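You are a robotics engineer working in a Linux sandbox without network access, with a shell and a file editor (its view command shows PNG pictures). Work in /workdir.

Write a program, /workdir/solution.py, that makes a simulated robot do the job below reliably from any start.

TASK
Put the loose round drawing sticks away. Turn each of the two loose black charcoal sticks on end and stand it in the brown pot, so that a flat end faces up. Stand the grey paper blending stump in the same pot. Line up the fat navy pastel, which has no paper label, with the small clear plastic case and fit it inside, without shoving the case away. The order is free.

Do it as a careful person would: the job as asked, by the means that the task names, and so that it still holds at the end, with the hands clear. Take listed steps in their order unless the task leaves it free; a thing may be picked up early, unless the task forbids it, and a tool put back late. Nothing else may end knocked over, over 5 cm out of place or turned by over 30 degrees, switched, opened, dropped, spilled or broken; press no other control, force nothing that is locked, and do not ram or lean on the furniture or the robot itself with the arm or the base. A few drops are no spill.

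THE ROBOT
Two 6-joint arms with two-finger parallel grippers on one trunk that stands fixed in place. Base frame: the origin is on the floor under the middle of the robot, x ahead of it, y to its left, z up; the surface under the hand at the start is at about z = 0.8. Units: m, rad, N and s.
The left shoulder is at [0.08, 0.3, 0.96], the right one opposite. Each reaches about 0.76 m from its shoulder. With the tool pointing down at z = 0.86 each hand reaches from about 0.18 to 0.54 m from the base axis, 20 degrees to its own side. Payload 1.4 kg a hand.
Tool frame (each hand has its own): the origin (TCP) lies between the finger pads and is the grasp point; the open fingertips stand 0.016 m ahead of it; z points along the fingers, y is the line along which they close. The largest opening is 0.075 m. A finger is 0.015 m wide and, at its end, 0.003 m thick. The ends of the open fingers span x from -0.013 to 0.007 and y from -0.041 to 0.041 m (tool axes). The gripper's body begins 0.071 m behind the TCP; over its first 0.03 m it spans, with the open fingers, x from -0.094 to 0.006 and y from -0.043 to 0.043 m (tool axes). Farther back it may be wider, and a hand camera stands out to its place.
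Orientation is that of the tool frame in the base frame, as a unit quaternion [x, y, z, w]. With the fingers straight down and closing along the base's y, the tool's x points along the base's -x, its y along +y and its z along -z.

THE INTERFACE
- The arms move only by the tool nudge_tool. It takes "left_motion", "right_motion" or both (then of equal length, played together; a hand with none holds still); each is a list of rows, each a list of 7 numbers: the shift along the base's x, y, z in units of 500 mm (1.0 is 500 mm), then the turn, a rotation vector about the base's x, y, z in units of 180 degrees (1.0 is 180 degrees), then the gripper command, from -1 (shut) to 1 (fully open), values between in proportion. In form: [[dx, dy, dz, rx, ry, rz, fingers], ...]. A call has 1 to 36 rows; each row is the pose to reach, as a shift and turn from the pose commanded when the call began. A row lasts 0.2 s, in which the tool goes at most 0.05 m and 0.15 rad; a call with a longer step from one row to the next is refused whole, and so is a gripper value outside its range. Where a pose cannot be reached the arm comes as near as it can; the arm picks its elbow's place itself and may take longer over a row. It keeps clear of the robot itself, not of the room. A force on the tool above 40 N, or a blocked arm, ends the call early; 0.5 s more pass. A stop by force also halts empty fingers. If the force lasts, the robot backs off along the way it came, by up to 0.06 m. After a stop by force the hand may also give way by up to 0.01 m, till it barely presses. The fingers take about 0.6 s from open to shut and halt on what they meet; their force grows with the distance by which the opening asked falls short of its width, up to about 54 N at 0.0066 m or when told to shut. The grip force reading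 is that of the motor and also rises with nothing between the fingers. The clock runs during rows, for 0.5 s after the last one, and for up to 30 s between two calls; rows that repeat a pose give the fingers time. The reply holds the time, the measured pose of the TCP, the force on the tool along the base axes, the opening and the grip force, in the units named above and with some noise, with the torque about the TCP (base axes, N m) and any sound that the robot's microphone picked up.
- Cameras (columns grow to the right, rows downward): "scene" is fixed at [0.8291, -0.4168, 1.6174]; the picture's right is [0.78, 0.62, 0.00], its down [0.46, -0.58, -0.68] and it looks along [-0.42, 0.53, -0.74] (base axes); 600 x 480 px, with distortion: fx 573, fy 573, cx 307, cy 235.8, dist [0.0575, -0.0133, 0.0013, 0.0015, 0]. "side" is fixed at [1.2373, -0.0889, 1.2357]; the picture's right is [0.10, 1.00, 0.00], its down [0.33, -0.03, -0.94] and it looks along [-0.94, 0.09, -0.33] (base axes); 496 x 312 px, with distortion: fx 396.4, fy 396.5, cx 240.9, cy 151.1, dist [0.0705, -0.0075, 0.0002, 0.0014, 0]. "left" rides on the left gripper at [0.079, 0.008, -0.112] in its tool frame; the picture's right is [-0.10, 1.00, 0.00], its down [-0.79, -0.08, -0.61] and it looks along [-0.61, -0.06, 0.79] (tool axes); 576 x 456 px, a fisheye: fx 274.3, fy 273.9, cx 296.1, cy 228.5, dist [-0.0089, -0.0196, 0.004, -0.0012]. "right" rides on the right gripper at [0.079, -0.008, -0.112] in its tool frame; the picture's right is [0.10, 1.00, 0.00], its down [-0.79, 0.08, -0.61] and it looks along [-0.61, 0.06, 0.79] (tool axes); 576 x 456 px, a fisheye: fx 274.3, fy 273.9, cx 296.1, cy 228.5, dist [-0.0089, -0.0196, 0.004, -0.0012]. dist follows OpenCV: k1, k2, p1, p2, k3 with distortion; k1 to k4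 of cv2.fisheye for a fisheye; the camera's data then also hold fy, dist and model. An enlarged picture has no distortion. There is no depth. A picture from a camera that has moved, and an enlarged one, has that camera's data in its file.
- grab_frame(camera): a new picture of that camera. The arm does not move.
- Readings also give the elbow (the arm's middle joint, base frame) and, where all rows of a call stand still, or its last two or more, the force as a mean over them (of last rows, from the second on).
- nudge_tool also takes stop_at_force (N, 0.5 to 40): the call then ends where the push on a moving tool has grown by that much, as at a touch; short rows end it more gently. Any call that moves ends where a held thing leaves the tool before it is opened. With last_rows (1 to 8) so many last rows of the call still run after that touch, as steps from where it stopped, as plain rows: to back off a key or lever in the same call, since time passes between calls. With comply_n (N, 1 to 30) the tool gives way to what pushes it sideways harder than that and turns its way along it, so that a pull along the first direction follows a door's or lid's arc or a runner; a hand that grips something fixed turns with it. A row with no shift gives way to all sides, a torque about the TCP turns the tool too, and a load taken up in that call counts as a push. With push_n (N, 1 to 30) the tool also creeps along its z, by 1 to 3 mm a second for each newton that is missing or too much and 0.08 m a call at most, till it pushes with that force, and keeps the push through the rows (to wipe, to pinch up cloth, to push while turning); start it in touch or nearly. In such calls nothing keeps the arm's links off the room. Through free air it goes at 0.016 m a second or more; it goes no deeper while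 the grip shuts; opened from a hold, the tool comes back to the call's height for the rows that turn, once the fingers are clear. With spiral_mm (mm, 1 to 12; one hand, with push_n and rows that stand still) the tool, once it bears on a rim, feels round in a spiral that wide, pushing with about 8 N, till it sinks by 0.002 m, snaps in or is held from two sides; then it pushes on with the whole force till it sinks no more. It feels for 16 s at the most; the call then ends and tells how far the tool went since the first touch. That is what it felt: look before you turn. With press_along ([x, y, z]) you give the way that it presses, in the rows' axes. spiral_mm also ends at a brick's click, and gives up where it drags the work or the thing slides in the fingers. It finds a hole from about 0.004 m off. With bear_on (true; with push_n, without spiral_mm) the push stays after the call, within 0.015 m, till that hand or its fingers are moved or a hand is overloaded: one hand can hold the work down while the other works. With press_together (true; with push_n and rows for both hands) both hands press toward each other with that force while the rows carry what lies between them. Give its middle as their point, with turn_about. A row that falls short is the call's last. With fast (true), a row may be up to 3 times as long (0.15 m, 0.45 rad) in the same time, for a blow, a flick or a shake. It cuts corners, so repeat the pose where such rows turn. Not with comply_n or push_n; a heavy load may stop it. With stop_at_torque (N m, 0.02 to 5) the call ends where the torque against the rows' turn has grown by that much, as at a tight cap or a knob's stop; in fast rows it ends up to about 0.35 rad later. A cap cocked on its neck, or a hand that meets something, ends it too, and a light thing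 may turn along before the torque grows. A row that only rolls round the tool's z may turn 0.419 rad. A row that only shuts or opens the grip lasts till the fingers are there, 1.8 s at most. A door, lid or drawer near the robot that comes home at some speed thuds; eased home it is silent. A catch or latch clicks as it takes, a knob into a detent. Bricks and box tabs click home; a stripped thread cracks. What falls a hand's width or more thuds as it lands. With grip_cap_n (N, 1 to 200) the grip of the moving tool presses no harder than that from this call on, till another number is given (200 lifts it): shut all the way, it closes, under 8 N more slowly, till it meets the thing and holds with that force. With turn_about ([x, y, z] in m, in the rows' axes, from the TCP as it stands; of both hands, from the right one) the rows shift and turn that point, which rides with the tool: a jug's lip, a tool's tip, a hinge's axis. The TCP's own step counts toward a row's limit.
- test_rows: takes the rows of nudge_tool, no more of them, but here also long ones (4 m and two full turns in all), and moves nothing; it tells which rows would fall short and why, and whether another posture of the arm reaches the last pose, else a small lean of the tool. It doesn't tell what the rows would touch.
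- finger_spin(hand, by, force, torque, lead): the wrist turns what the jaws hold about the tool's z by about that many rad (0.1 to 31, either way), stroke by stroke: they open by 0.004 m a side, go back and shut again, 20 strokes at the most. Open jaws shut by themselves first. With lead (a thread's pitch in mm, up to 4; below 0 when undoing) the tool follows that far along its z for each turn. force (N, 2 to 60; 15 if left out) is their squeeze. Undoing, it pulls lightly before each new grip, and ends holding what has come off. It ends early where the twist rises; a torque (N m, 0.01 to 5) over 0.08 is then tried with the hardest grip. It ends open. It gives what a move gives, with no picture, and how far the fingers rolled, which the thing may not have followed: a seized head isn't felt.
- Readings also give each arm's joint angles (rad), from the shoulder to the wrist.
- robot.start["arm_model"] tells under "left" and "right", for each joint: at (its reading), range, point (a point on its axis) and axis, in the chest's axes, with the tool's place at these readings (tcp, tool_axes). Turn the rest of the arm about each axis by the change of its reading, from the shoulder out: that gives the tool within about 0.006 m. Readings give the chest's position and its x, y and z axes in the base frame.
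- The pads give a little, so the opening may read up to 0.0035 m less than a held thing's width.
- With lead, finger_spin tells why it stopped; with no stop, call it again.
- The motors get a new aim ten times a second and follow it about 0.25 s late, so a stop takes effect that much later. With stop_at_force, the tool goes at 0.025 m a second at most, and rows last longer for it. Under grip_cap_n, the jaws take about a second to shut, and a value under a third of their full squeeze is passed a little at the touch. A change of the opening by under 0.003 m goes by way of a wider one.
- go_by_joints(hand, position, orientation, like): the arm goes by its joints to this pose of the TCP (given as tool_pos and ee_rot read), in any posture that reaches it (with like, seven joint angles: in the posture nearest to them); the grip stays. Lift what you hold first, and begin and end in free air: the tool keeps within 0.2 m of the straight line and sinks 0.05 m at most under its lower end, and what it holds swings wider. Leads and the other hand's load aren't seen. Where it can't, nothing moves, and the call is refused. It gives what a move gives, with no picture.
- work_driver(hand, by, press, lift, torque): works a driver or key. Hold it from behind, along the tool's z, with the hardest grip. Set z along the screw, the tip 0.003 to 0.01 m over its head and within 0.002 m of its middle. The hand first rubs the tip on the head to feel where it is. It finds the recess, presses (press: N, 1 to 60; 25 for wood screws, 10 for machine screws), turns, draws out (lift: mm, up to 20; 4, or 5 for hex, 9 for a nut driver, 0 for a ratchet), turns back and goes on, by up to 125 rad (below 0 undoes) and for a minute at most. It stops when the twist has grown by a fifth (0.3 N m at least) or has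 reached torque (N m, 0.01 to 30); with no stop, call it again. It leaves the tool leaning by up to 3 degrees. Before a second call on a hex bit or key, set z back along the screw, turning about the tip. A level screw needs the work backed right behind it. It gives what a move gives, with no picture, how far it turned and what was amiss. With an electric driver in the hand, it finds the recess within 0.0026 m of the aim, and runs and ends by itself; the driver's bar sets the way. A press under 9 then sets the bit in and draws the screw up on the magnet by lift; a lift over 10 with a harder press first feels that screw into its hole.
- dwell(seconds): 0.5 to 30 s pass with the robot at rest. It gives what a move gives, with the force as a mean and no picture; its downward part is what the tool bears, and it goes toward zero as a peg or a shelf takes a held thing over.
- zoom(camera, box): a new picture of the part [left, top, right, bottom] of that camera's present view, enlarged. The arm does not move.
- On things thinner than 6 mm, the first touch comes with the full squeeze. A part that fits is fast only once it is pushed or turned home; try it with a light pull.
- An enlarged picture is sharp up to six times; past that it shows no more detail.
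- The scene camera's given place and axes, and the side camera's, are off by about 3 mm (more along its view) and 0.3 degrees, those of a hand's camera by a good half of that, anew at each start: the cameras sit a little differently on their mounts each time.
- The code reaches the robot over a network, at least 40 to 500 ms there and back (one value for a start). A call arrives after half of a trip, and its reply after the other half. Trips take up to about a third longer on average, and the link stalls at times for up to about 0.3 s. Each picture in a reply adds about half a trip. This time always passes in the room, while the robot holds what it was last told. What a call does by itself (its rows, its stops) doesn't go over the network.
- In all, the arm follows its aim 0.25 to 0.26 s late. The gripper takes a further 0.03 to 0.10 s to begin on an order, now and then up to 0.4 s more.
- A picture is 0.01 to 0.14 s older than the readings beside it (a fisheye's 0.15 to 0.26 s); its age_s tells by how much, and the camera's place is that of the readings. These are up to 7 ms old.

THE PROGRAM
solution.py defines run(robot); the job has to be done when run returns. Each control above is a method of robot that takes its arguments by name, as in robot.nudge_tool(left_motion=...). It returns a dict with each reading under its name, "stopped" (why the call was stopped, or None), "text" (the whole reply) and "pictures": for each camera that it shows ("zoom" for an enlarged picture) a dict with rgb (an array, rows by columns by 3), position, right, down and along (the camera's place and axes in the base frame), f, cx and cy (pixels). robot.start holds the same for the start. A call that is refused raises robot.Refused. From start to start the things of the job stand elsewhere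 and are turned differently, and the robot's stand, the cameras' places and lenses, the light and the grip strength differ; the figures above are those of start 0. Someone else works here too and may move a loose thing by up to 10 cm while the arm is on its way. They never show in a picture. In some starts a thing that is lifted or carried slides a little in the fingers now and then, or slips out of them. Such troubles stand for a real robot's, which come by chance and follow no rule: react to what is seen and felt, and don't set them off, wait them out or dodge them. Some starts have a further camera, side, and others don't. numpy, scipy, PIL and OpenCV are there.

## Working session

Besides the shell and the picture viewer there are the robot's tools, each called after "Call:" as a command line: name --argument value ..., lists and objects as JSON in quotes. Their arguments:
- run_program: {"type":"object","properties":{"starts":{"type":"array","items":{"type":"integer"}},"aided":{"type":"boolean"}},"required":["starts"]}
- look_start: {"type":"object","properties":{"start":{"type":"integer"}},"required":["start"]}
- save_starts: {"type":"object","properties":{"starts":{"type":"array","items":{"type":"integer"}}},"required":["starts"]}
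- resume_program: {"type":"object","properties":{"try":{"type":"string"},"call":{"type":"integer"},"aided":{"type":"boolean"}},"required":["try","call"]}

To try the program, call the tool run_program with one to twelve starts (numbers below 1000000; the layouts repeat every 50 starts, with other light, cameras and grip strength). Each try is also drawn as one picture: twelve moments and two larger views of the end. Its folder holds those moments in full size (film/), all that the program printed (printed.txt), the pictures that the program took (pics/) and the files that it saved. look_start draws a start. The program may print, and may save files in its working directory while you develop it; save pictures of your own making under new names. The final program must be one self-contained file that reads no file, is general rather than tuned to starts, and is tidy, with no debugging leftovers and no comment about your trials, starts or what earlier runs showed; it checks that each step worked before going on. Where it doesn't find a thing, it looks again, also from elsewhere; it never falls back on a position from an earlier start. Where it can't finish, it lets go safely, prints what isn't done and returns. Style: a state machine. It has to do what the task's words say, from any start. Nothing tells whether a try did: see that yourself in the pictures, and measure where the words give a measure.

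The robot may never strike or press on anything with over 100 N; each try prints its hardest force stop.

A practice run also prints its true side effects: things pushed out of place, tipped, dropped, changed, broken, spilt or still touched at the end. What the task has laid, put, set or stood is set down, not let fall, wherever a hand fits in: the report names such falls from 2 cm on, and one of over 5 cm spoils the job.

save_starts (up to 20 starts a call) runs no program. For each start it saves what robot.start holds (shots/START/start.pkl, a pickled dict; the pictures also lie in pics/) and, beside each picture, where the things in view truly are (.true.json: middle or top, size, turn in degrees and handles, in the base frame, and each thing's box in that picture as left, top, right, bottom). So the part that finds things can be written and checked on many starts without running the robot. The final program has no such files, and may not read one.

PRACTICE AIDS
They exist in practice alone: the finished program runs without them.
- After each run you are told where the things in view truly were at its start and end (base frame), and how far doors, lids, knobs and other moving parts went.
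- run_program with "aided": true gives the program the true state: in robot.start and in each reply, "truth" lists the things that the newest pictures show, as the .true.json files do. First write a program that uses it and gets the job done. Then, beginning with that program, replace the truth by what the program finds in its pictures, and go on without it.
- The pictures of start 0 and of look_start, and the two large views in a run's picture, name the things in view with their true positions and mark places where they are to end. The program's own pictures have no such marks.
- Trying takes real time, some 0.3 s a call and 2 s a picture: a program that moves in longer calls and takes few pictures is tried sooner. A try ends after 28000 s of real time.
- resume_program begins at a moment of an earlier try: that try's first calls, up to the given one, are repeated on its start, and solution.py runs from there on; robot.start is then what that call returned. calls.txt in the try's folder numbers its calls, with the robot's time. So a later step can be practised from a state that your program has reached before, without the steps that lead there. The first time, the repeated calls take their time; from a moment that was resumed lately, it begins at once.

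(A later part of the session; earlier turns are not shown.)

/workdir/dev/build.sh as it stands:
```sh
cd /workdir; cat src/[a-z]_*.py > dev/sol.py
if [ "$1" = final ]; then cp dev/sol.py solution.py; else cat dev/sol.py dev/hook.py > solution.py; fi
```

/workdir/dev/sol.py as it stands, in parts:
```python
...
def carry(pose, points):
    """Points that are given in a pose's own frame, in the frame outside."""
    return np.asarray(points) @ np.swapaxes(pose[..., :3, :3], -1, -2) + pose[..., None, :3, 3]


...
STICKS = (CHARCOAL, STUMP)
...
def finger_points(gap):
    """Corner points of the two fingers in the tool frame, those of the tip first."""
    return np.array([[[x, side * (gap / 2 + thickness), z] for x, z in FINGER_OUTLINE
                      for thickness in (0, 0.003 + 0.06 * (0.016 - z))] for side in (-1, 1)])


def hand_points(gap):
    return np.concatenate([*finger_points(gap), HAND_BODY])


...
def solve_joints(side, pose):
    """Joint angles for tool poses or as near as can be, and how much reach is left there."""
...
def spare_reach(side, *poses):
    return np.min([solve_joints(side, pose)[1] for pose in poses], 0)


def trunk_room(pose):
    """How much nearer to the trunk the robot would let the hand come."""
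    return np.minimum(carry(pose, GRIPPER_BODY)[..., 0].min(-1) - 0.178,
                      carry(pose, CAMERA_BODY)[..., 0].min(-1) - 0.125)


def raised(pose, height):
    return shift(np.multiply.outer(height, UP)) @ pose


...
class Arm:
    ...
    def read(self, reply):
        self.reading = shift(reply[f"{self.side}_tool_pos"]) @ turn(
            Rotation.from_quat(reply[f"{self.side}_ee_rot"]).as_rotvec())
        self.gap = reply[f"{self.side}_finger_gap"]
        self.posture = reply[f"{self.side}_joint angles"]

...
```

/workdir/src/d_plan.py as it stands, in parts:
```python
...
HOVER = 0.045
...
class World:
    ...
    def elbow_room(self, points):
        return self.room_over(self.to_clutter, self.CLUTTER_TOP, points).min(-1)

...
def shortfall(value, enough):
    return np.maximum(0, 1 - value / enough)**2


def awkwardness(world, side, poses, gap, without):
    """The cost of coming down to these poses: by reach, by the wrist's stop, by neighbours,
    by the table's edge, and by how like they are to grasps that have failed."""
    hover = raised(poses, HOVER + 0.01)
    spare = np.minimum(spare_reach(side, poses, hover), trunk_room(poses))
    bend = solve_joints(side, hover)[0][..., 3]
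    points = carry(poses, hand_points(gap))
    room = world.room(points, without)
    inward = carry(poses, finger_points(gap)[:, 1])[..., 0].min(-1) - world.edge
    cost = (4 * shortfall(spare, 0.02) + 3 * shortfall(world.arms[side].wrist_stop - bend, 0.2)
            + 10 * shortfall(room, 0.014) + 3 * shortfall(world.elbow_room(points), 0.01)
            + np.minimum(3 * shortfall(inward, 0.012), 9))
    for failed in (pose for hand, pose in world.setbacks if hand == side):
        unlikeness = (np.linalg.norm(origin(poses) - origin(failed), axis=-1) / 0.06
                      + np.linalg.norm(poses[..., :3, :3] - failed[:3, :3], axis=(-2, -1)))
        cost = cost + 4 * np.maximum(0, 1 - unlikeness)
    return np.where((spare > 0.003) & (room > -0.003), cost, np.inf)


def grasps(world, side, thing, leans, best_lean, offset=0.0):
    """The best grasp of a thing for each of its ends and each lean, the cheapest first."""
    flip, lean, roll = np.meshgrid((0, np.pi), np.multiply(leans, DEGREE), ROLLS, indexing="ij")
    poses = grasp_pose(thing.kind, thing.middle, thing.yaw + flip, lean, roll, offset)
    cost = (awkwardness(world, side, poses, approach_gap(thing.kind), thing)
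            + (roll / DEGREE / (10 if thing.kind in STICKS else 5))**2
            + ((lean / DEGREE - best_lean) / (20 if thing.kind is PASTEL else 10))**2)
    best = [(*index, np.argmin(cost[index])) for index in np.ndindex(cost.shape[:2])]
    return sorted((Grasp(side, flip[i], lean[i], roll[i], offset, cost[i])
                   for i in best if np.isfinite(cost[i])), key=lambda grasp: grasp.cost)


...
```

```bash
cd /workdir; python - <<'EOF'
p='src/d_plan.py'; s=open(p).read()
a=s.index('def awkwardness'); b=s.index('def grasps(')
new='''def awkwardness(world, side, poses, gap, thing):
    """The cost of coming down to these poses at a thing: by reach, by the wrist's stop, by
    neighbours, by the table's edge, and by how like they are to grasps that have failed."""
    hover = raised(poses, HOVER + 0.01)
    spare = np.minimum(spare_reach(side, poses, hover), trunk_room(poses))
    bend = solve_joints(side, hover)[0][..., 3]
    points = carry(poses, hand_points(gap))
    room = world.room(points, thing)
    inward = carry(poses, finger_points(gap)[:, 1])[..., 0].min(-1) - world.edge
    cost = (4 * shortfall(spare, 0.02 if thing.kind in STICKS else 0.032)
            + 3 * shortfall(world.arms[side].wrist_stop - bend, 0.2)
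            + 10 * shortfall(room, 0.014) + 3 * shortfall(world.elbow_room(points), 0.01)
            + np.minimum(3 * shortfall(inward, 0.012), 9))
'''
old=s[a:b]; rest=old[old.index('    for failed in'):]
open(p,'w').write(s[:a]+new+rest+s[b:])
EOF
sh dev/build.sh; awk 'length>100' src/*.py; sed -n '/^def awkwardness/,/^def grasps/p' src/d_plan.py
```

```text
def awkwardness(world, side, poses, gap, thing):
    """The cost of coming down to these poses at a thing: by reach, by the wrist's stop, by
    neighbours, by the table's edge, and by how like they are to grasps that have failed."""
    hover = raised(poses, HOVER + 0.01)
    spare = np.minimum(spare_reach(side, poses, hover), trunk_room(poses))
    bend = solve_joints(side, hover)[0][..., 3]
    points = carry(poses, hand_points(gap))
    room = world.room(points, thing)
    inward = carry(poses, finger_points(gap)[:, 1])[..., 0].min(-1) - world.edge
    cost = (4 * shortfall(spare, 0.02 if thing.kind in STICKS else 0.032)
            + 3 * shortfall(world.arms[side].wrist_stop - bend, 0.2)
            + 10 * shortfall(room, 0.014) + 3 * shortfall(world.elbow_room(points), 0.01)
            + np.minimum(3 * shortfall(inward, 0.012), 9))
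    for failed in (pose for hand, pose in world.setbacks if hand == side):
        unlikeness = (np.linalg.norm(origin(poses) - origin(failed), axis=-1) / 0.06
                      + np.linalg.norm(poses[..., :3, :3] - failed[:3, :3], axis=(-2, -1)))
        cost = cost + 4 * np.maximum(0, 1 - unlikeness)
    return np.where((spare > 0.003) & (room > -0.003), cost, np.inf)


def grasps(world, side, thing, leans, best_lean, offset=0.0):
```

Call:
run_program --starts '[320,500,504,511,512,519,523,529,534,544,548,539]' --aided true

```text
start 320: the program ran to its end; ended at 987 s after 410 calls; force stops 3, the hardest at 40 N; side effects: none; picture: runs/059_start320/film.png
truly, at the start (base frame, m): charcoal stick middle [0.55, 0.16, 0.805], turned -90.0 degrees; brush water pot middle [0.73, 0.042, 0.842], turned -101.0 degrees; charcoal stick middle [0.507, 0.241, 0.805], turned -71.0 degrees; paper blending stump middle [0.361, 0.168, 0.807], turned -167.0 degrees; fat pastel middle [0.422, -0.07, 0.811], turned 79.0 degrees; clear case top [0.428, 0.024, 0.804], turned 157.0 degrees; square pastel middle [0.61, -0.404, 0.815], turned -90.0 degrees; green working pastel middle [0.644, 0.277, 0.812], turned -7.0 degrees; blue working pastel middle [0.644, 0.349, 0.812], turned -7.0 degrees; pastel dish middle [0.65, 0.33, 0.807], turned -94.0 degrees; yellow working pastel middle [0.656, 0.313, 0.812], turned -1.0 degrees; square pastel middle [0.61, -0.451, 0.815], turned -90.0 degrees; red working pastel middle [0.656, 0.385, 0.812], turned -1.0 degrees; square pastel middle [0.63, -0.45, 0.815], turned -90.0 degrees; clear pastel case middle [0.428, 0.024, 0.813], turned 157.0 degrees; square pastel middle [0.61, -0.498, 0.815],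 turned -89.0 degrees
truly, at the end (base frame, m): charcoal stick middle [0.736, 0.021, 0.864], turned 108.0 degrees; brush water pot middle [0.731, 0.042, 0.842], turned -100.0 degrees; charcoal stick middle [0.751, 0.044, 0.864], turned 163.0 degrees; paper blending stump middle [0.371, 0.114, 0.807], turned 149.0 degrees; fat pastel middle [0.43, -0.002, 0.815], turned 159.0 degrees; clear case top [0.429, -0.001, 0.804], turned 158.0 degrees; square pastel middle [0.61, -0.451, 0.815], turned -90.0 degrees; square pastel middle [0.61, -0.404, 0.815], turned -90.0 degrees; square pastel middle [0.61, -0.498, 0.815], turned -89.0 degrees; square pastel middle [0.61, -0.544, 0.815], turned -90.0 degrees; square pastel middle [0.63, -0.45, 0.815], turned -90.0 degrees; square pastel middle [0.63, -0.404, 0.815], turned -89.0 degrees; square pastel middle [0.63, -0.498, 0.814], turned -90.0 degrees; square pastel middle [0.61, -0.592, 0.815], turned -90.0 degrees; square pastel middle [0.63, -0.545, 0.814], turned -90.0 degrees; square pastel middle [0.65, -0.45, 0.815], turned -90.0 degrees
STOP 181 stopped in row 8 (right hand): the force on the tool passed its limit at 40 N (t
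STOP 240 stopped in row 15 (right hand): the force on the tool passed its limit at 40 N (
STOP 408 stopped in row 8 (right hand): the force on the tool passed its limit at 40 N (t
Not done: a blending stump is not seen to stand in the pot
ap gr st ap gr st ap ap ap ap ap gr al re al in ap ap ap ap ap ap gr st re st la ap ap gr st re st re st re la ap ap gr st re st re st re la ap ap gr st re st re st re la ap t=986

start 500: the program ran to its end; ended at 302 s after 166 calls; force stops 0; side effects: none; picture: runs/059_start500/film.png
truly, at the start (base frame, m): charcoal stick middle [0.475, 0.176, 0.805], turned 107.0 degrees; brush water pot middle [0.737, 0.094, 0.842], turned -79.0 degrees; charcoal stick middle [0.398, 0.104, 0.805], turned 85.0 degrees; paper blending stump middle [0.345, 0.214, 0.807], turned 91.0 degrees; fat pastel middle [0.473, 0.034, 0.811], turned 58.0 degrees; clear case top [0.469, -0.121, 0.804], turned -170.0 degrees; square pastel middle [0.56, -0.404, 0.815], turned -90.0 degrees; clear pastel case middle [0.469, -0.121, 0.813], turned -170.0 degrees; green working pastel middle [0.594, 0.277, 0.812], turned -7.0 degrees; blue working pastel middle [0.594, 0.349, 0.812], turned -7.0 degrees; square pastel middle [0.58, -0.404, 0.815], turned -89.0 degrees; yellow working pastel middle [0.606, 0.313, 0.812], turned -1.0 degrees; pastel dish middle [0.6, 0.33, 0.807], turned -94.0 degrees; square pastel middle [0.56, -0.451, 0.815], turned -90.0 degrees; square pastel middle [0.6, -0.403, 0.815], turned -90.0 degrees; red working pastel middle [0.606, 0.385, 0.812], turned -1.0 degrees
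truly, at the end (base frame, m): charcoal stick middle [0.737, 0.072, 0.865], turned -84.0 degrees; brush water pot middle [0.737, 0.094, 0.842], turned -79.0 degrees; charcoal stick middle [0.757, 0.099, 0.862], turned -35.0 degrees; paper blending stump middle [0.757, 0.084, 0.873], turned 143.0 degrees; fat pastel middle [0.471, -0.12, 0.815], turned 10.0 degrees; clear case top [0.469, -0.121, 0.804], turned -170.0 degrees; square pastel middle [0.56, -0.451, 0.815], turned -90.0 degrees; square pastel middle [0.56, -0.498, 0.815], turned -89.0 degrees; square pastel middle [0.56, -0.404, 0.815], turned -90.0 degrees; square pastel middle [0.58, -0.45, 0.815], turned -90.0 degrees; square pastel middle [0.58, -0.498, 0.814], turned -90.0 degrees; square pastel middle [0.58, -0.404, 0.815], turned -89.0 degrees; square pastel middle [0.58, -0.545, 0.814], turned -90.0 degrees; square pastel middle [0.6, -0.45, 0.815], turned -90.0 degrees; square pastel middle [0.58, -0.592, 0.815], turned -90.0 degrees; square pastel middle [0.6, -0.497, 0.815], turned -89.0 degrees
Everything is put away.
ap gr st ap gr st ap ap gr st ap gr al in t=296

start 504: the program ran to its end; ended at 288 s after 136 calls; force stops 0; side effects: none; picture: runs/059_start504/film.png
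truly, at the start (base frame, m): charcoal stick middle [0.501, 0.004, 0.805], turned -92.0 degrees; brush water pot middle [0.709, 0.017, 0.842], turned 154.0 degrees; charcoal stick middle [0.368, 0.191, 0.805], turned -161.0 degrees; paper blending stump middle [0.331, 0.088, 0.807], turned 166.0 degrees; fat pastel middle [0.402, -0.021, 0.811], turned -64.0 degrees; clear case top [0.362, -0.195, 0.804], turned 17.0 degrees; clear pastel case middle [0.362, -0.195, 0.813], turned 17.0 degrees; blue working pastel middle [0.594, 0.249, 0.812], turned -7.0 degrees; red working pastel middle [0.606, 0.285, 0.812], turned -1.0 degrees; pastel dish middle [0.6, 0.23, 0.807], turned -94.0 degrees; yellow working pastel middle [0.606, 0.213, 0.812], turned -1.0 degrees; green working pastel middle [0.594, 0.177, 0.812], turned -7.0 degrees; square pastel middle [0.56, -0.504, 0.815], turned -90.0 degrees; sanguine pastel pencil middle [0.64, 0.42, 0.804], turned -2.0 degrees; square pastel middle [0.58, -0.504, 0.815], turned -89.0 degrees; indigo pastel pencil middle [0.64, 0.455, 0.804], turned 2.0 degrees
truly, at the end (base frame, m): charcoal stick middle [0.734, 0.026, 0.866], turned 170.0 degrees; brush water pot middle [0.709, 0.017, 0.842], turned 154.0 degrees; charcoal stick middle [0.706, -0.005, 0.865], turned 53.0 degrees; paper blending stump middle [0.714, 0.004, 0.866], turned 98.0 degrees; fat pastel middle [0.359, -0.195, 0.815], turned -163.0 degrees; clear case top [0.362, -0.195, 0.804], turned 17.0 degrees; clear pastel case middle [0.362, -0.195, 0.813], turned 17.0 degrees; square pastel middle [0.56, -0.504, 0.815], turned -90.0 degrees; square pastel middle [0.56, -0.551, 0.815], turned -90.0 degrees; square pastel middle [0.58, -0.504, 0.815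], turned -89.0 degrees; square pastel middle [0.56, -0.598, 0.815], turned -89.0 degrees; square pastel middle [0.58, -0.55, 0.815], turned -90.0 degrees; square pastel middle [0.6, -0.503, 0.815], turned -90.0 degrees; square pastel middle [0.58, -0.598, 0.814], turned -90.0 degrees; square pastel middle [0.56, -0.644, 0.815], turned -90.0 degrees; square pastel middle [0.6, -0.55, 0.815], turned -90.0 degrees
Everything is put away.
ap gr st ap gr st ap gr st ap gr al in t=282

start 511: the program ran to its end; ended at 311 s after 160 calls; force stops 0; side effects: none; picture: runs/059_start511/film.png
truly, at the start (base frame, m): charcoal stick middle [0.52, 0.101, 0.805], turned -122.0 degrees; brush water pot middle [0.723, 0.083, 0.842], turned 93.0 degrees; charcoal stick middle [0.348, 0.167, 0.805], turned 171.0 degrees; paper blending stump middle [0.386, 0.302, 0.807], turned 120.0 degrees; fat pastel middle [0.521, -0.01, 0.811], turned -140.0 degrees; clear case top [0.395, -0.138, 0.804], turned 59.0 degrees; clear pastel case middle [0.395, -0.138, 0.813], turned 59.0 degrees; square pastel middle [0.61, -0.404, 0.815], turned -90.0 degrees; green working pastel middle [0.644, 0.277, 0.812], turned -7.0 degrees; blue working pastel middle [0.644, 0.349, 0.812], turned -7.0 degrees; square pastel middle [0.63, -0.404, 0.815], turned -89.0 degrees; pastel dish middle [0.65, 0.33, 0.807], turned -94.0 degrees; yellow working pastel middle [0.656, 0.313, 0.812], turned -1.0 degrees; square pastel middle [0.61, -0.451, 0.815], turned -90.0 degrees; square pastel middle [0.65, -0.403, 0.815], turned -90.0 degrees; red working pastel middle [0.656, 0.385, 0.812], turned -1.0 degrees
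truly, at the end (base frame, m): charcoal stick middle [0.735, 0.103, 0.866], turned 53.0 degrees; brush water pot middle [0.723, 0.083, 0.842], turned 93.0 degrees; charcoal stick middle [0.738, 0.069, 0.863], turned 174.0 degrees; paper blending stump middle [0.736, 0.086, 0.866], turned -165.0 degrees; fat pastel middle [0.389, -0.139, 0.815], turned -119.0 degrees; clear case top [0.392, -0.137, 0.804], turned 62.0 degrees; clear pastel case middle [0.392, -0.137, 0.813], turned 62.0 degrees; square pastel middle [0.61, -0.451, 0.815], turned -90.0 degrees; square pastel middle [0.61, -0.498, 0.815], turned -89.0 degrees; square pastel middle [0.61, -0.404, 0.815], turned -90.0 degrees; square pastel middle [0.63, -0.45, 0.815], turned -90.0 degrees; square pastel middle [0.63, -0.498, 0.814], turned -90.0 degrees; square pastel middle [0.63, -0.404, 0.815], turned -89.0 degrees
Everything is put away.
ap gr st ap gr st ap gr st ap gr al in t=305

start 512: the program ran to its end; ended at 379 s after 168 calls; force stops 0; side effects: none; picture: runs/059_start512/film.png
truly, at the start (base frame, m): charcoal stick middle [0.532, 0.17, 0.805], turned -72.0 degrees; brush water pot middle [0.77, 0.069, 0.842], turned -3.0 degrees; charcoal stick middle [0.495, 0.07, 0.805], turned 168.0 degrees; paper blending stump middle [0.349, 0.153, 0.807], turned -70.0 degrees; fat pastel middle [0.415, -0.152, 0.811], turned -66.0 degrees; clear case top [0.515, -0.045, 0.804], turned 119.0 degrees; square pastel middle [0.61, -0.404, 0.815], turned -90.0 degrees; green working pastel middle [0.644, 0.277, 0.812], turned -7.0 degrees; blue working pastel middle [0.644, 0.349, 0.812], turned -7.0 degrees; square pastel middle [0.63, -0.404, 0.815], turned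 -89.0 degrees; pastel dish middle [0.65, 0.33, 0.807], turned -94.0 degrees; yellow working pastel middle [0.656, 0.313, 0.812], turned -1.0 degrees; square pastel middle [0.61, -0.451, 0.815], turned -90.0 degrees; red working pastel middle [0.656, 0.385, 0.812], turned -1.0 degrees; square pastel middle [0.65, -0.403, 0.815], turned -90.0 degrees; square pastel middle [0.63, -0.45, 0.815], turned -90.0 degrees
truly, at the end (base frame, m): charcoal stick middle [0.753, 0.056, 0.865], turned 56.0 degrees; brush water pot middle [0.77, 0.069, 0.842], turned -3.0 degrees; charcoal stick middle [0.769, 0.081, 0.866], turned -177.0 degrees; paper blending stump middle [0.777, 0.049, 0.873], turned -78.0 degrees; fat pastel middle [0.514, -0.046, 0.815], turned -60.0 degrees; clear case top [0.515, -0.045, 0.804], turned 120.0 degrees; square pastel middle [0.61, -0.451, 0.815], turned -90.0 degrees; square pastel middle [0.61, -0.498, 0.815], turned -89.0 degrees; square pastel middle [0.61, -0.404, 0.815], turned -90.0 degrees; square pastel middle [0.61, -0.544, 0.815], turned -90.0 degrees; square pastel middle [0.63, -0.45, 0.815], turned -90.0 degrees; square pastel middle [0.61, -0.592, 0.815], turned -90.0 degrees; square pastel middle [0.63, -0.498, 0.814], turned -90.0 degrees; square pastel middle [0.63, -0.404, 0.815], turned -89.0 degrees; square pastel middle [0.63, -0.545, 0.814], turned -90.0 degrees; square pastel middle [0.65, -0.45, 0.815], turned -90.0 degrees
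Everything is put away.
ap gr st ap gr st ap gr al in ap gr la ap gr st t=373

start 519: the program ran to its end; ended at 288 s after 147 calls; force stops 0; side effects: none; picture: runs/059_start519/film.png
truly, at the start (base frame, m): charcoal stick middle [0.573, 0.12, 0.805], turned 84.0 degrees; brush water pot middle [0.684, 0.036, 0.842], turned -116.0 degrees; charcoal stick middle [0.508, 0.168, 0.805], turned 71.0 degrees; paper blending stump middle [0.428, 0.037, 0.807], turned 22.0 degrees; fat pastel middle [0.441, -0.206, 0.811], turned 19.0 degrees; clear case top [0.503, -0.08, 0.804], turned -41.0 degrees; clear pastel case middle [0.503, -0.08, 0.813], turned -41.0 degrees; blue working pastel middle [0.694, 0.299, 0.812], turned -7.0 degrees; square pastel middle [0.66, -0.454, 0.815], turned -90.0 degrees; green working pastel middle [0.694, 0.227, 0.812], turned -7.0 degrees; pastel dish middle [0.7, 0.28, 0.807], turned -94.0 degrees; red working pastel middle [0.706, 0.335, 0.812], turned -1.0 degrees; yellow working pastel middle [0.706, 0.263, 0.812], turned -1.0 degrees; square pastel middle [0.68, -0.454, 0.815], turned -89.0 degrees; square pastel middle [0.66, -0.501, 0.815], turned -90.0 degrees; square pastel middle [0.7, -0.453, 0.815], turned -90.0 degrees
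truly, at the end (base frame, m): charcoal stick middle [0.683, 0.013, 0.865], turned -83.0 degrees; brush water pot middle [0.684, 0.036, 0.842], turned -116.0 degrees; charcoal stick middle [0.698, 0.055, 0.866], turned 34.0 degrees; paper blending stump middle [0.706, 0.032, 0.873], turned 161.0 degrees; fat pastel middle [0.5, -0.078, 0.815], turned 139.0 degrees; clear case top [0.503, -0.08, 0.804], turned -41.0 degrees
Everything is put away.
ap gr st ap gr st ap gr st ap gr al in t=283

start 523: the program ran to its end; ended at 414 s after 171 calls; force stops 0; side effects: none; picture: runs/059_start523/film.png
truly, at the start (base frame, m): charcoal stick middle [0.529, 0.087, 0.805], turned -157.0 degrees; brush water pot middle [0.798, 0.099, 0.842], turned 79.0 degrees; charcoal stick middle [0.48, 0.197, 0.805], turned -61.0 degrees; paper blending stump middle [0.339, 0.282, 0.807], turned 57.0 degrees; fat pastel middle [0.341, -0.03, 0.811], turned 112.0 degrees; clear case top [0.522, -0.124, 0.804], turned 121.0 degrees; clear pastel case middle [0.522, -0.124, 0.813], turned 121.0 degrees; square pastel middle [0.61, -0.404, 0.815], turned -90.0 degrees; green working pastel middle [0.644, 0.277, 0.812], turned -7.0 degrees; blue working pastel middle [0.644, 0.349, 0.812], turned -7.0 degrees; pastel dish middle [0.65, 0.33, 0.807], turned -94.0 degrees; yellow working pastel middle [0.656, 0.313, 0.812], turned -1.0 degrees; square pastel middle [0.61, -0.451, 0.815], turned -90.0 degrees; red working pastel middle [0.656, 0.385, 0.812], turned -1.0 degrees; square pastel middle [0.63, -0.45, 0.815], turned -90.0 degrees; square pastel middle [0.61, -0.498, 0.815], turned -89.0 degrees
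truly, at the end (base frame, m): charcoal stick middle [0.815, 0.111, 0.866], turned -41.0 degrees; brush water pot middle [0.798, 0.099, 0.842], turned 79.0 degrees; charcoal stick middle [0.8, 0.113, 0.86], turned -134.0 degrees; paper blending stump middle [0.786, 0.087, 0.869], turned -147.0 degrees; fat pastel middle [0.519, -0.126, 0.815], turned 117.0 degrees; clear case top [0.519, -0.126, 0.804], turned 119.0 degrees; square pastel middle [0.61, -0.451, 0.815], turned -90.0 degrees; square pastel middle [0.61, -0.498, 0.815], turned -89.0 degrees; square pastel middle [0.61, -0.404, 0.815], turned -90.0 degrees; square pastel middle [0.61, -0.544, 0.815], turned -90.0 degrees; square pastel middle [0.63, -0.45, 0.815], turned -90.0 degrees; square pastel middle [0.63, -0.498, 0.814], turned -90.0 degrees; square pastel middle [0.63, -0.404, 0.815], turned -89.0 degrees; square pastel middle [0.63, -0.592, 0.815], turned -90.0 degrees
Everything is put away.
ap gr st ap gr st ap gr al in ap gr la ap gr st t=408

start 529: the program ran to its end; ended at 278 s after 153 calls; force stops 0; side effects: none; picture: runs/059_start529/film.png
truly, at the start (base frame, m): charcoal stick middle [0.551, 0.088, 0.805], turned 98.0 degrees; brush water pot middle [0.764, 0.001, 0.842], turned 32.0 degrees; charcoal stick middle [0.473, 0.17, 0.805], turned 116.0 degrees; paper blending stump middle [0.41, 0.11, 0.807], turned -90.0 degrees; fat pastel middle [0.359, 0.047, 0.811], turned -168.0 degrees; clear case top [0.527, -0.122, 0.804], turned -57.0 degrees; clear pastel case middle [0.527, -0.122, 0.813], turned -57.0 degrees; blue working pastel middle [0.644, 0.299, 0.812], turned -7.0 degrees; green working pastel middle [0.644, 0.227, 0.812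], turned -7.0 degrees; pastel dish middle [0.65, 0.28, 0.807], turned -94.0 degrees; red working pastel middle [0.656, 0.335, 0.812], turned -1.0 degrees; yellow working pastel middle [0.656, 0.263, 0.812], turned -1.0 degrees; square pastel middle [0.61, -0.454, 0.815], turned -90.0 degrees; square pastel middle [0.61, -0.501, 0.815], turned -90.0 degrees; square pastel middle [0.65, -0.453, 0.815], turned -90.0 degrees; square pastel middle [0.63, -0.5, 0.815], turned -90.0 degrees
truly, at the end (base frame, m): charcoal stick middle [0.769, 0.024, 0.864], turned 20.0 degrees; brush water pot middle [0.764, 0.001, 0.842], turned 32.0 degrees; charcoal stick middle [0.742, -0.001, 0.865], turned -165.0 degrees; paper blending stump middle [0.764, 0.012, 0.876], turned -70.0 degrees; fat pastel middle [0.527, -0.123, 0.815], turned 121.0 degrees; clear case top [0.527, -0.122, 0.804], turned -57.0 degrees; square pastel middle [0.61, -0.454, 0.815], turned -90.0 degrees; square pastel middle [0.61, -0.501, 0.815], turned -90.0 degrees; square pastel middle [0.61, -0.548, 0.815], turned -89.0 degrees; square pastel middle [0.63, -0.454, 0.815], turned -89.0 degrees; square pastel middle [0.61, -0.594, 0.815], turned -90.0 degrees; square pastel middle [0.63, -0.5, 0.815], turned -90.0 degrees; square pastel middle [0.63, -0.548, 0.814], turned -90.0 degrees; square pastel middle [0.61, -0.642, 0.815], turned -90.0 degrees; square pastel middle [0.65, -0.453, 0.815], turned -90.0 degrees; square pastel middle [0.63, -0.595, 0.814], turned -90.0 degrees
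Everything is put away.
ap gr st ap gr st ap gr st ap gr al in t=272

start 534: the program ran to its end; ended at 297 s after 159 calls; force stops 0; side effects: none; picture: runs/059_start534/film.png
truly, at the start (base frame, m): charcoal stick middle [0.523, 0.097, 0.805], turned -80.0 degrees; brush water pot middle [0.643, 0.045, 0.842], turned -110.0 degrees; charcoal stick middle [0.445, 0.078, 0.805], turned -72.0 degrees; paper blending stump middle [0.42, 0.244, 0.807], turned 104.0 degrees; fat pastel middle [0.321, 0.083, 0.811], turned 75.0 degrees; clear case top [0.463, -0.192, 0.804], turned -151.0 degrees; clear pastel case middle [0.463, -0.192, 0.813], turned -151.0 degrees; square pastel middle [0.61, -0.404, 0.815], turned -90.0 degrees; green working pastel middle [0.644, 0.277, 0.812], turned -7.0 degrees; blue working pastel middle [0.644, 0.349, 0.812], turned -7.0 degrees; square pastel middle [0.63, -0.404, 0.815], turned -89.0 degrees; pastel dish middle [0.65, 0.33, 0.807], turned -94.0 degrees; yellow working pastel middle [0.656, 0.313, 0.812], turned -1.0 degrees; square pastel middle [0.61, -0.451, 0.815], turned -90.0 degrees; red working pastel middle [0.656, 0.385, 0.812], turned -1.0 degrees; square pastel middle [0.65, -0.403, 0.815], turned -90.0 degrees
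truly, at the end (base frame, m): charcoal stick middle [0.643, 0.021, 0.865], turned 122.0 degrees; brush water pot middle [0.643, 0.045, 0.842], turned -110.0 degrees; charcoal stick middle [0.649, 0.066, 0.864], turned 51.0 degrees; paper blending stump middle [0.661, 0.031, 0.873], turned -29.0 degrees; fat pastel middle [0.462, -0.192, 0.815], turned -152.0 degrees; clear case top [0.463, -0.192, 0.804], turned -151.0 degrees; clear pastel case middle [0.463, -0.192, 0.813], turned -151.0 degrees; square pastel middle [0.61, -0.498, 0.815], turned -89.0 degrees; square pastel middle [0.61, -0.451, 0.815], turned -90.0 degrees; square pastel middle [0.61, -0.544, 0.815], turned -90.0 degrees; square pastel middle [0.61, -0.404, 0.815], turned -90.0 degrees; square pastel middle [0.61, -0.592, 0.815], turned -90.0 degrees; square pastel middle [0.63, -0.498, 0.814], turned -90.0 degrees; square pastel middle [0.63, -0.45, 0.815], turned -90.0 degrees; square pastel middle [0.63, -0.545, 0.814], turned -90.0 degrees; square pastel middle [0.63, -0.404, 0.815], turned -89.0 degrees
Everything is put away.
ap gr st ap gr st ap gr st ap gr al in t=291

start 544: the program ran to its end; ended at 297 s after 148 calls; force stops 0; side effects: none; picture: runs/059_start544/film.png
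truly, at the start (base frame, m): charcoal stick middle [0.6, 0.06, 0.805], turned -90.0 degrees; brush water pot middle [0.7, -0.036, 0.842], turned -93.0 degrees; charcoal stick middle [0.538, 0.1, 0.805], turned -74.0 degrees; paper blending stump middle [0.428, 0.155, 0.807], turned 128.0 degrees; fat pastel middle [0.532, -0.097, 0.811], turned 129.0 degrees; clear case top [0.557, -0.216, 0.804], turned 14.0 degrees; clear pastel case middle [0.557, -0.216, 0.813], turned 14.0 degrees; blue working pastel middle [0.694, 0.249, 0.812], turned -7.0 degrees; red working pastel middle [0.706, 0.285, 0.812], turned -1.0 degrees; pastel dish middle [0.7, 0.23, 0.807], turned -94.0 degrees; yellow working pastel middle [0.706, 0.213, 0.812], turned -1.0 degrees; green working pastel middle [0.694, 0.177, 0.812], turned -7.0 degrees; square pastel middle [0.66, -0.504, 0.815], turned -90.0 degrees; square pastel middle [0.68, -0.504, 0.815], turned -89.0 degrees; sanguine pastel pencil middle [0.74, 0.42, 0.804], turned -2.0 degrees; square pastel middle [0.66, -0.551, 0.815], turned -90.0 degrees
truly, at the end (base frame, m): charcoal stick middle [0.721, -0.03, 0.864], turned 161.0 degrees; brush water pot middle [0.7, -0.036, 0.842], turned -93.0 degrees; charcoal stick middle [0.697, -0.061, 0.866], turned 116.0 degrees; paper blending stump middle [0.708, -0.026, 0.866], turned -141.0 degrees; fat pastel middle [0.559, -0.217, 0.815], turned 15.0 degrees; clear case top [0.557, -0.216, 0.804], turned 14.0 degrees; clear pastel case middle [0.557, -0.216, 0.813], turned 14.0 degrees
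Everything is put away.
ap gr st ap gr st ap gr st ap gr al in t=291

start 548: the program ran to its end; ended at 307 s after 157 calls; force stops 0; side effects: none; picture: runs/059_start548/film.png
truly, at the start (base frame, m): charcoal stick middle [0.575, 0.024, 0.805], turned 98.0 degrees; brush water pot middle [0.728, 0.036, 0.842], turned 32.0 degrees; charcoal stick middle [0.528, 0.066, 0.805], turned -87.0 degrees; paper blending stump middle [0.436, 0.151, 0.807], turned 134.0 degrees; fat pastel middle [0.472, 0.011, 0.811], turned 29.0 degrees; clear case top [0.428, -0.137, 0.804], turned -116.0 degrees; clear pastel case middle [0.428, -0.137, 0.813], turned -116.0 degrees; blue working pastel middle [0.694, 0.299, 0.812], turned -7.0 degrees; square pastel middle [0.66, -0.454, 0.815], turned -90.0 degrees; green working pastel middle [0.694, 0.227, 0.812], turned -7.0 degrees; pastel dish middle [0.7, 0.28, 0.807], turned -94.0 degrees; red working pastel middle [0.706, 0.335, 0.812], turned -1.0 degrees; yellow working pastel middle [0.706, 0.263, 0.812], turned -1.0 degrees; square pastel middle [0.68, -0.454, 0.815], turned -89.0 degrees; square pastel middle [0.66, -0.501, 0.815], turned -90.0 degrees; square pastel middle [0.7, -0.453, 0.815], turned -90.0 degrees
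truly, at the end (base frame, m): charcoal stick middle [0.745, 0.025, 0.863], turned -2.0 degrees; brush water pot middle [0.728, 0.036, 0.842], turned 32.0 degrees; charcoal stick middle [0.747, 0.046, 0.865], turned -135.0 degrees; paper blending stump middle [0.741, 0.036, 0.866], turned -176.0 degrees; fat pastel middle [0.428, -0.135, 0.815], turned 65.0 degrees; clear case top [0.428, -0.137, 0.804], turned -116.0 degrees; clear pastel case middle [0.428, -0.137, 0.813], turned -116.0 degrees
Everything is put away.
ap gr st ap gr st ap gr al in ap gr st t=302

start 539: the program ran to its end; ended at 380 s after 180 calls; force stops 0; side effects: none; picture: runs/059_start539/film.png
truly, at the start (base frame, m): charcoal stick middle [0.47, -0.056, 0.805], turned 10.0 degrees; brush water pot middle [0.78, 0.037, 0.842], turned 157.0 degrees; charcoal stick middle [0.385, 0.02, 0.805], turned -6.0 degrees; paper blending stump middle [0.301, 0.174, 0.807], turned 101.0 degrees; fat pastel middle [0.375, -0.062, 0.811], turned -86.0 degrees; clear case top [0.382, -0.197, 0.804], turned 119.0 degrees; clear pastel case middle [0.382, -0.197, 0.813], turned 119.0 degrees; blue working pastel middle [0.594, 0.249, 0.812], turned -7.0 degrees; red working pastel middle [0.606, 0.285, 0.812], turned -1.0 degrees; pastel dish middle [0.6, 0.23, 0.807], turned -94.0 degrees; yellow working pastel middle [0.606, 0.213, 0.812], turned -1.0 degrees; green working pastel middle [0.594, 0.177, 0.812], turned -7.0 degrees; square pastel middle [0.56, -0.504, 0.815], turned -90.0 degrees; sanguine pastel pencil middle [0.64, 0.42, 0.804], turned -2.0 degrees; square pastel middle [0.58, -0.504, 0.815], turned -89.0 degrees; indigo pastel pencil middle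 [0.64, 0.455, 0.804], turned 2.0 degrees
truly, at the end (base frame, m): charcoal stick middle [0.771, 0.041, 0.866], turned -52.0 degrees; brush water pot middle [0.78, 0.037, 0.842], turned 157.0 degrees; charcoal stick middle [0.761, 0.038, 0.862], turned 129.0 degrees; paper blending stump middle [0.788, 0.054, 0.869], turned -161.0 degrees; fat pastel middle [0.383, -0.195, 0.815], turned -61.0 degrees; clear case top [0.383, -0.196, 0.804], turned 119.0 degrees; clear pastel case middle [0.383, -0.196, 0.813], turned 119.0 degrees; square pastel middle [0.56, -0.504, 0.815], turned -90.0 degrees; square pastel middle [0.56, -0.551, 0.815], turned -90.0 degrees; square pastel middle [0.56, -0.598, 0.815], turned -89.0 degrees; square pastel middle [0.58, -0.504, 0.815], turned -89.0 degrees; square pastel middle [0.58, -0.55, 0.815], turned -90.0 degrees; square pastel middle [0.56, -0.644, 0.815], turned -90.0 degrees; square pastel middle [0.58, -0.598, 0.814], turned -90.0 degrees; square pastel middle [0.6, -0.503, 0.815], turned -90.0 degrees; square pastel middle [0.6, -0.55, 0.815], turned -90.0 degrees
Everything is put away.
ap ap gr st ap gr la ap gr st ap gr al in ap gr st t=376
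```

```bash
cd /workdir; awk '/plan bl/{f=1} f' runs/059_start320/log.txt | grep -E "plan|near|pot #|WRIST|STOPPED|spot bl|peer|^RELOC|^LAY|held|stowing|lower" | cut -c1-170 | head -120; grep -c WRIST runs/059_*/log.txt; grep -h WRIST runs/059_start5*/log.txt
```

```text
  plan bl 354,171,807 y13 s0.75 left b18 r3 cost 0.3 
  near #77 None d   T[bl 355,89,807 y148 t52 f797]
  spot bl bl 348,91,807 y147 s0.80
  plan bl 348,91,807 y147 s0.80 right b14 r0 cost 1.5 
  near #89 bl 345,141,798 y146 s0.68 d -3.2,50.1,-9.2  T[bl 355,89,807 y148 t52 f797]
  plan bl 345,141,807 y146 s0.68 left b14 r0 cost 1.2 
  near #94 None d   T[bl 355,89,807 y148 t52 f797]
  spot bl bl 348,91,807 y148 s0.78
  plan bl 348,91,807 y148 s0.78 right b14 r0 cost 1.6 
  near #106 None d   T[bl 355,89,807 y148 t52 f797]
  spot bl bl 348,91,807 y147 s0.79
  plan na 414,-69,812 y81 s0.81 right b-10 r3 cost 1.7 
  near #117 na 437,-39,812 y74 s0.88 d 22.7,29.9,0.8  T[na 422,-70,811 y79 t0]
  held #135 -2.1,0.0,14.5 -> -2.6,-0.7,13.6 b0->-0 s0.82  true-in-tool 31,-17,15 wt1  T[na 424,-15,855 y160 t8]
  near #135 None d   T[cl 428,24,813 y157 t0]
  stowing b-12 r0 cost 0.2
RELOCATE #135 t=308
  held #137 -2.6,-0.7,13.6 -> -1.3,-0.6,12.7 b-0->-0 s0.79  true-in-tool 35,-24,14 wt1  T[na 368,49,859 y162 t9]
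  near #137 cl 425,69,831 y158 s0.66 d 4.2,43.6,17.9  T[cl 428,24,813 y157 t0]
  peer cl 425,69,814 y158 s0.66
  held #139 -1.3,-0.6,12.7 -> -2.8,-0.7,14.1 b-0->-0 s0.77  true-in-tool 35,-15,17 wt1  T[na 423,36,845 y162 t11]
  near #139 None d   T[cl 428,24,813 y157 t0]
  held #141 -2.8,-0.7,14.1 -> -1.8,-0.5,12.9 b-0->-0 s0.79  true-in-tool 34,-15,15 wt1  T[na 432,26,841 y162 t12]
  near #141 None d   T[cl 428,24,813 y157 t0]
  held #145 -1.8,-0.5,12.9 -> -2.1,-0.5,13.4 b-0->-0 s0.78  true-in-tool 33,-16,16 wt1  T[na 435,28,840 y160 t11]
  near #145 None d   T[cl 429,26,813 y159 t0]
  held #148 -2.1,-0.5,13.4 -> -2.1,-0.5,13.4 b-0->-0 s0.79  true-in-tool 34,-15,14 wt1  T[na 434,27,840 y162 t12]
  near #148 None d   T[cl 429,26,813 y159 t0]
  held #152 -2.1,-0.5,13.4 -> -3.1,-0.4,14.5 b-0->-0 s0.80  true-in-tool 33,-17,17 wt0  T[na 433,27,832 y156 t9]
  near #152 cl 452,80,804 y164 s0.45 d 18.9,15.5,-22.3  T[cl 430,27,813 y160 t0]
  held #155 -3.1,-0.4,14.5 -> -3.0,-0.4,13.9 b-0->-0 s0.82  true-in-tool 34,-16,16 wt0  T[na 434,27,839 y160 t10]
  near #155 None d   T[cl 430,27,813 y160 t0]
  stowing b-20 r0 cost 8.4
  near #164 na 446,78,827 y164 s0.77 d 13.4,10.8,-1.3  T[na 432,27,815 y162 t21]
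  near #164 cl 448,79,825 y163 s0.46 d 15.9,11.6,-3.3  T[cl 431,28,813 y161 t0]
  spot bl bl 350,93,807 y147 s0.80
  plan bl 350,93,807 y147 s0.80 right b14 r0 cost 5.1 
  near #177 bl 344,141,809 y147 s0.68 d -5.5,47.6,1.9  T[bl 356,91,807 y148 t72 f798]
  plan bl 344,141,807 y147 s0.68 right b14 r-9 cost 3.7 
  WRIST #179 r bend 1.17 lag 0.10 h 37 el 0.65
  near #180 None d   T[bl 356,91,807 y148 t72 f798]
   STOPPED stopped in row 8 (right hand): the force on the tool passed its limit at 40 N (the readings are from after the stop); the commanded pose is now the measured on
  spot bl bl 350,93,807 y147 s0.79
  plan bl 350,93,807 y147 s0.79 right b14 r0 cost 5.1 
  near #194 bl 344,141,807 y147 s0.69 d -5.5,47.9,0.0  T[bl 356,91,807 y148 t72 f798]
  plan bl 344,141,807 y147 s0.69 left b14 r-6 cost 4.8 
  near #199 None d   T[bl 356,91,807 y148 t72 f798]
  spot bl bl 350,93,807 y148 s0.80
  plan bl 350,93,807 y148 s0.80 right b14 r0 cost 5.2 
  near #212 bl 345,142,807 y146 s0.69 d -4.7,49.2,0.5  T[bl 356,91,807 y148 t72 f798]
  plan bl 345,142,807 y146 s0.69 right b14 r9 cost 4.3 
  near #215 bl 341,139,805 y146 s0.69 d -3.6,-3.2,-2.5  T[bl 356,91,807 y148 t72 f798]
  near #220 bl 335,138,805 y146 s0.85 d -6.1,-0.9,-2.5  T[bl 357,92,807 y148 t78 f799]
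  near #224 bl 335,139,805 y147 s0.90 d -0.2,0.6,-2.5  T[bl 357,92,807 y148 t78 f799]
  held #229 41.6,0.0,23.6 -> 33.8,-1.2,38.3 b14->36 s0.62  true-in-tool 75,27,47 wt22  T[bl 356,98,843 y147 t67 f811]
  held #232 33.8,-1.2,38.3 -> 35.3,-0.8,40.2 b36->37 s0.66  true-in-tool 82,-25,47 wt88  T[bl 569,20,933 y33 t82 f861]
  pot #232 None d  tilt   T[po 730,42,842 y-101 t0]
RELOCATE #232 t=529
  held #236 35.3,-0.8,40.2 -> 35.9,-1.1,40.7 b37->37 s0.66  true-in-tool 74,29,59 wt23  T[bl 357,94,825 y146 t67 f792]
  held #239 35.9,-1.1,40.7 -> 35.9,-0.8,41.3 b37->37 s0.66  true-in-tool 81,-24,50 wt88  T[bl 568,14,935 y38 t81 f863]
  pot #239 po 750,73,912 y-2 s0.65 d 26,31,70 tilt [-19.  -10.7]  T[po 730,42,842 y-101 t0]
   STOPPED stopped in row 15 (right hand): the force on the tool passed its limit at 40 N (the readings are from after the stop); the commanded pose is now the measured o
LAY #240 t=555
  spot bl bl 353,100,807 y148 s0.71
  plan bl 353,100,807 y148 s0.71 right b14 r3 cost 4.6 
  near #259 bl 348,149,805 y147 s0.71 d -4.7,49.0,-2.4  T[bl 359,98,807 y149 t63 f798]
  plan bl 348,149,807 y147 s0.71 right b14 r12 cost 5.2 
  near #262 bl 342,148,813 y146 s0.66 d -5.8,-1.0,6.5  T[bl 359,98,807 y149 t63 f798]
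  near #267 bl 337,143,807 y147 s0.93 d -5.1,-5.0,-0.5  T[bl 359,98,807 y149 t63 f798]
  near #271 bl 338,143,807 y147 s0.89 d 0.7,0.0,0.0  T[bl 359,98,807 y149 t63 f798]
  held #276 45.7,0.0,25.3 -> 44.2,-0.7,25.0 b13->13 s0.68  true-in-tool 86,24,30 wt1  T[bl 361,104,851 y148 t61 f840]
  held #279 44.2,-0.7,25.0 -> 44.2,-0.7,25.0 b13->13 s0.66  true-in-tool 93,-25,30 wt67  T[bl 571,15,917 y33 t73 f851]
  pot #279 None d  tilt   T[po 731,42,842 y-100 t0]
RELOCATE #279 t=643
  held #283 44.2,-0.7,25.0 -> 44.2,-0.7,25.5 b13->14 s0.67  true-in-tool 86,27,43 wt2  T[bl 360,97,850 y147 t61 f838]
  held #286 44.2,-0.7,25.5 -> 44.4,-0.7,25.2 b14->14 s0.66  true-in-tool 92,-25,31 wt68  T[bl 572,15,927 y34 t73 f861]
  pot #286 None d  tilt   T[po 731,42,842 y-100 t0]
RELOCATE #286 t=664
  held #290 44.4,-0.7,25.2 -> 44.8,-0.7,26.3 b14->15 s0.66  true-in-tool 86,27,44 wt2  T[bl 361,96,848 y147 t61 f837]
  held #293 44.8,-0.7,26.3 -> 45.0,-0.6,27.1 b15->16 s0.64  true-in-tool 91,-25,31 wt70  T[bl 571,15,931 y34 t73 f864]
  pot #293 None d  tilt   T[po 731,42,842 y-100 t0]
RELOCATE #293 t=684
LAY #293 t=684
  spot bl bl 357,103,807 y149 s0.65
  plan bl 357,103,807 y149 s0.65 right b14 r-9 cost 3.9 
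  near #311 bl 372,142,807 y149 s0.78 d 15.3,38.7,0.5  T[bl 363,101,807 y149 t60 f797]
  plan bl 372,142,807 y149 s0.78 right b18 r12 cost 4.5 
  near #315 bl 346,151,822 y148 s0.95 d -25.9,9.2,14.8  T[bl 363,101,807 y149 t60 f797]
  near #320 bl 340,145,806 y148 s0.88 d -5.9,-5.8,-1.0  T[bl 363,101,807 y149 t60 f797]
  near #324 bl 341,146,807 y147 s0.92 d 0.8,0.4,-0.5  T[bl 363,101,807 y149 t60 f797]
  held #329 44.4,0.0,28.9 -> 43.3,-0.4,28.9 b17->18 s0.70  true-in-tool 84,24,38 wt1  T[bl 366,104,853 y148 t30 f843]
  held #332 43.3,-0.4,28.9 -> 43.7,-0.5,29.6 b18->18 s0.68  true-in-tool 89,-24,35 wt71  T[bl 568,14,919 y32 t64 f852]
  pot #332 None d  tilt   T[po 731,42,842 y-100 t0]
RELOCATE #332 t=775
  held #336 43.7,-0.5,29.6 -> 44.1,-0.5,30.3 b18->19 s0.70  true-in-tool 83,26,49 wt2  T[bl 365,101,851 y148 t29 f840]
  held #339 44.1,-0.5,30.3 -> 44.1,-0.5,30.7 b19->19 s0.69  true-in-tool 88,-24,37 wt73  T[bl 568,14,929 y34 t64 f861]
  pot #339 None d  tilt   T[po 731,42,842 y-100 t0]
RELOCATE #339 t=796
  held #343 44.1,-0.5,30.7 -> 44.1,-0.8,30.7 b19->19 s0.69  true-in-tool 84,27,49 wt3  T[bl 365,102,856 y148 t29 f844]
  held #346 44.1,-0.8,30.7 -> 43.9,-0.6,30.6 b19->19 s0.69  true-in-tool 88,-24,37 wt73  T[bl 568,13,926 y34 t64 f859]
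  pot #346 None d  tilt   T[po 731,42,842 y-100 t0]
RELOCATE #346 t=816
LAY #346 t=816
  spot bl bl 359,107,807 y149 s0.74
  plan bl 359,107,807 y149 s0.74 right b14 r-9 cost 3.9 
  WRIST #361 r bend 1.19 lag 0.09 h 37 el 0.72
  near #362 bl 375,148,813 y149 s0.85 d 16.1,40.5,5.6  T[bl 366,105,807 y149 t29 f797]
  plan bl 375,148,807 y149 s0.85 right b14 r-18 cost 5.7 
  near #364 bl 376,149,814 y149 s0.93 d 0.4,1.1,7.1  T[bl 366,105,807 y149 t29 f797]
  near #368 bl 368,146,800 y149 s0.80 d -7.6,-3.2,-6.6  T[bl 366,105,807 y149 t29 f797]
  WRIST #371 r bend 1.12 lag 0.12 h 75 el 0.58
  held #373 41.3,0.0,27.0 -> 39.4,-0.5,27.3 b15->16 s0.68  true-in-tool 27,-45,18 wt3  T[bl 383,123,866 y149 t38 f853]
  held #376 39.4,-0.5,27.3 -> 39.6,-0.5,27.9 b16->17 s0.67  true-in-tool 82,-25,38 wt63  T[bl 545,-1,902 y-148 t72 f837]
  pot #376 None d  tilt   T[po 731,42,842 y-100 t0]
RELOCATE #376 t=892
  held #379 39.6,-0.5,27.9 -> 40.0,-0.7,28.5 b17->17 s0.66  true-in-tool 26,-41,23 wt3  T[bl 369,105,851 y149 t45 f841]
  held #382 40.0,-0.7,28.5 -> 39.6,-1.2,27.9 b17->17 s0.68  true-in-tool 86,-25,39 wt71  T[bl 568,20,928 y-149 t75 f859]
  pot #382 None d  tilt   T[po 731,42,842 y-100 t0]
RELOCATE #382 t=911
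  held #386 39.6,-1.2,27.9 -> 39.8,-1.2,28.1 b17->17 s0.68  true-in-tool 26,-42,23 wt2  T[bl 370,105,850 y149 t45 f839]
runs/059_start320/log.txt:5
runs/059_start500/log.txt:0
runs/059_start504/log.txt:0
runs/059_start511/log.txt:0
runs/059_start512/log.txt:0
runs/059_start519/log.txt:0
runs/059_start523/log.txt:0
runs/059_start529/log.txt:0
runs/059_start534/log.txt:0
runs/059_start539/log.txt:0
runs/059_start544/log.txt:0
runs/059_start548/log.txt:0
```

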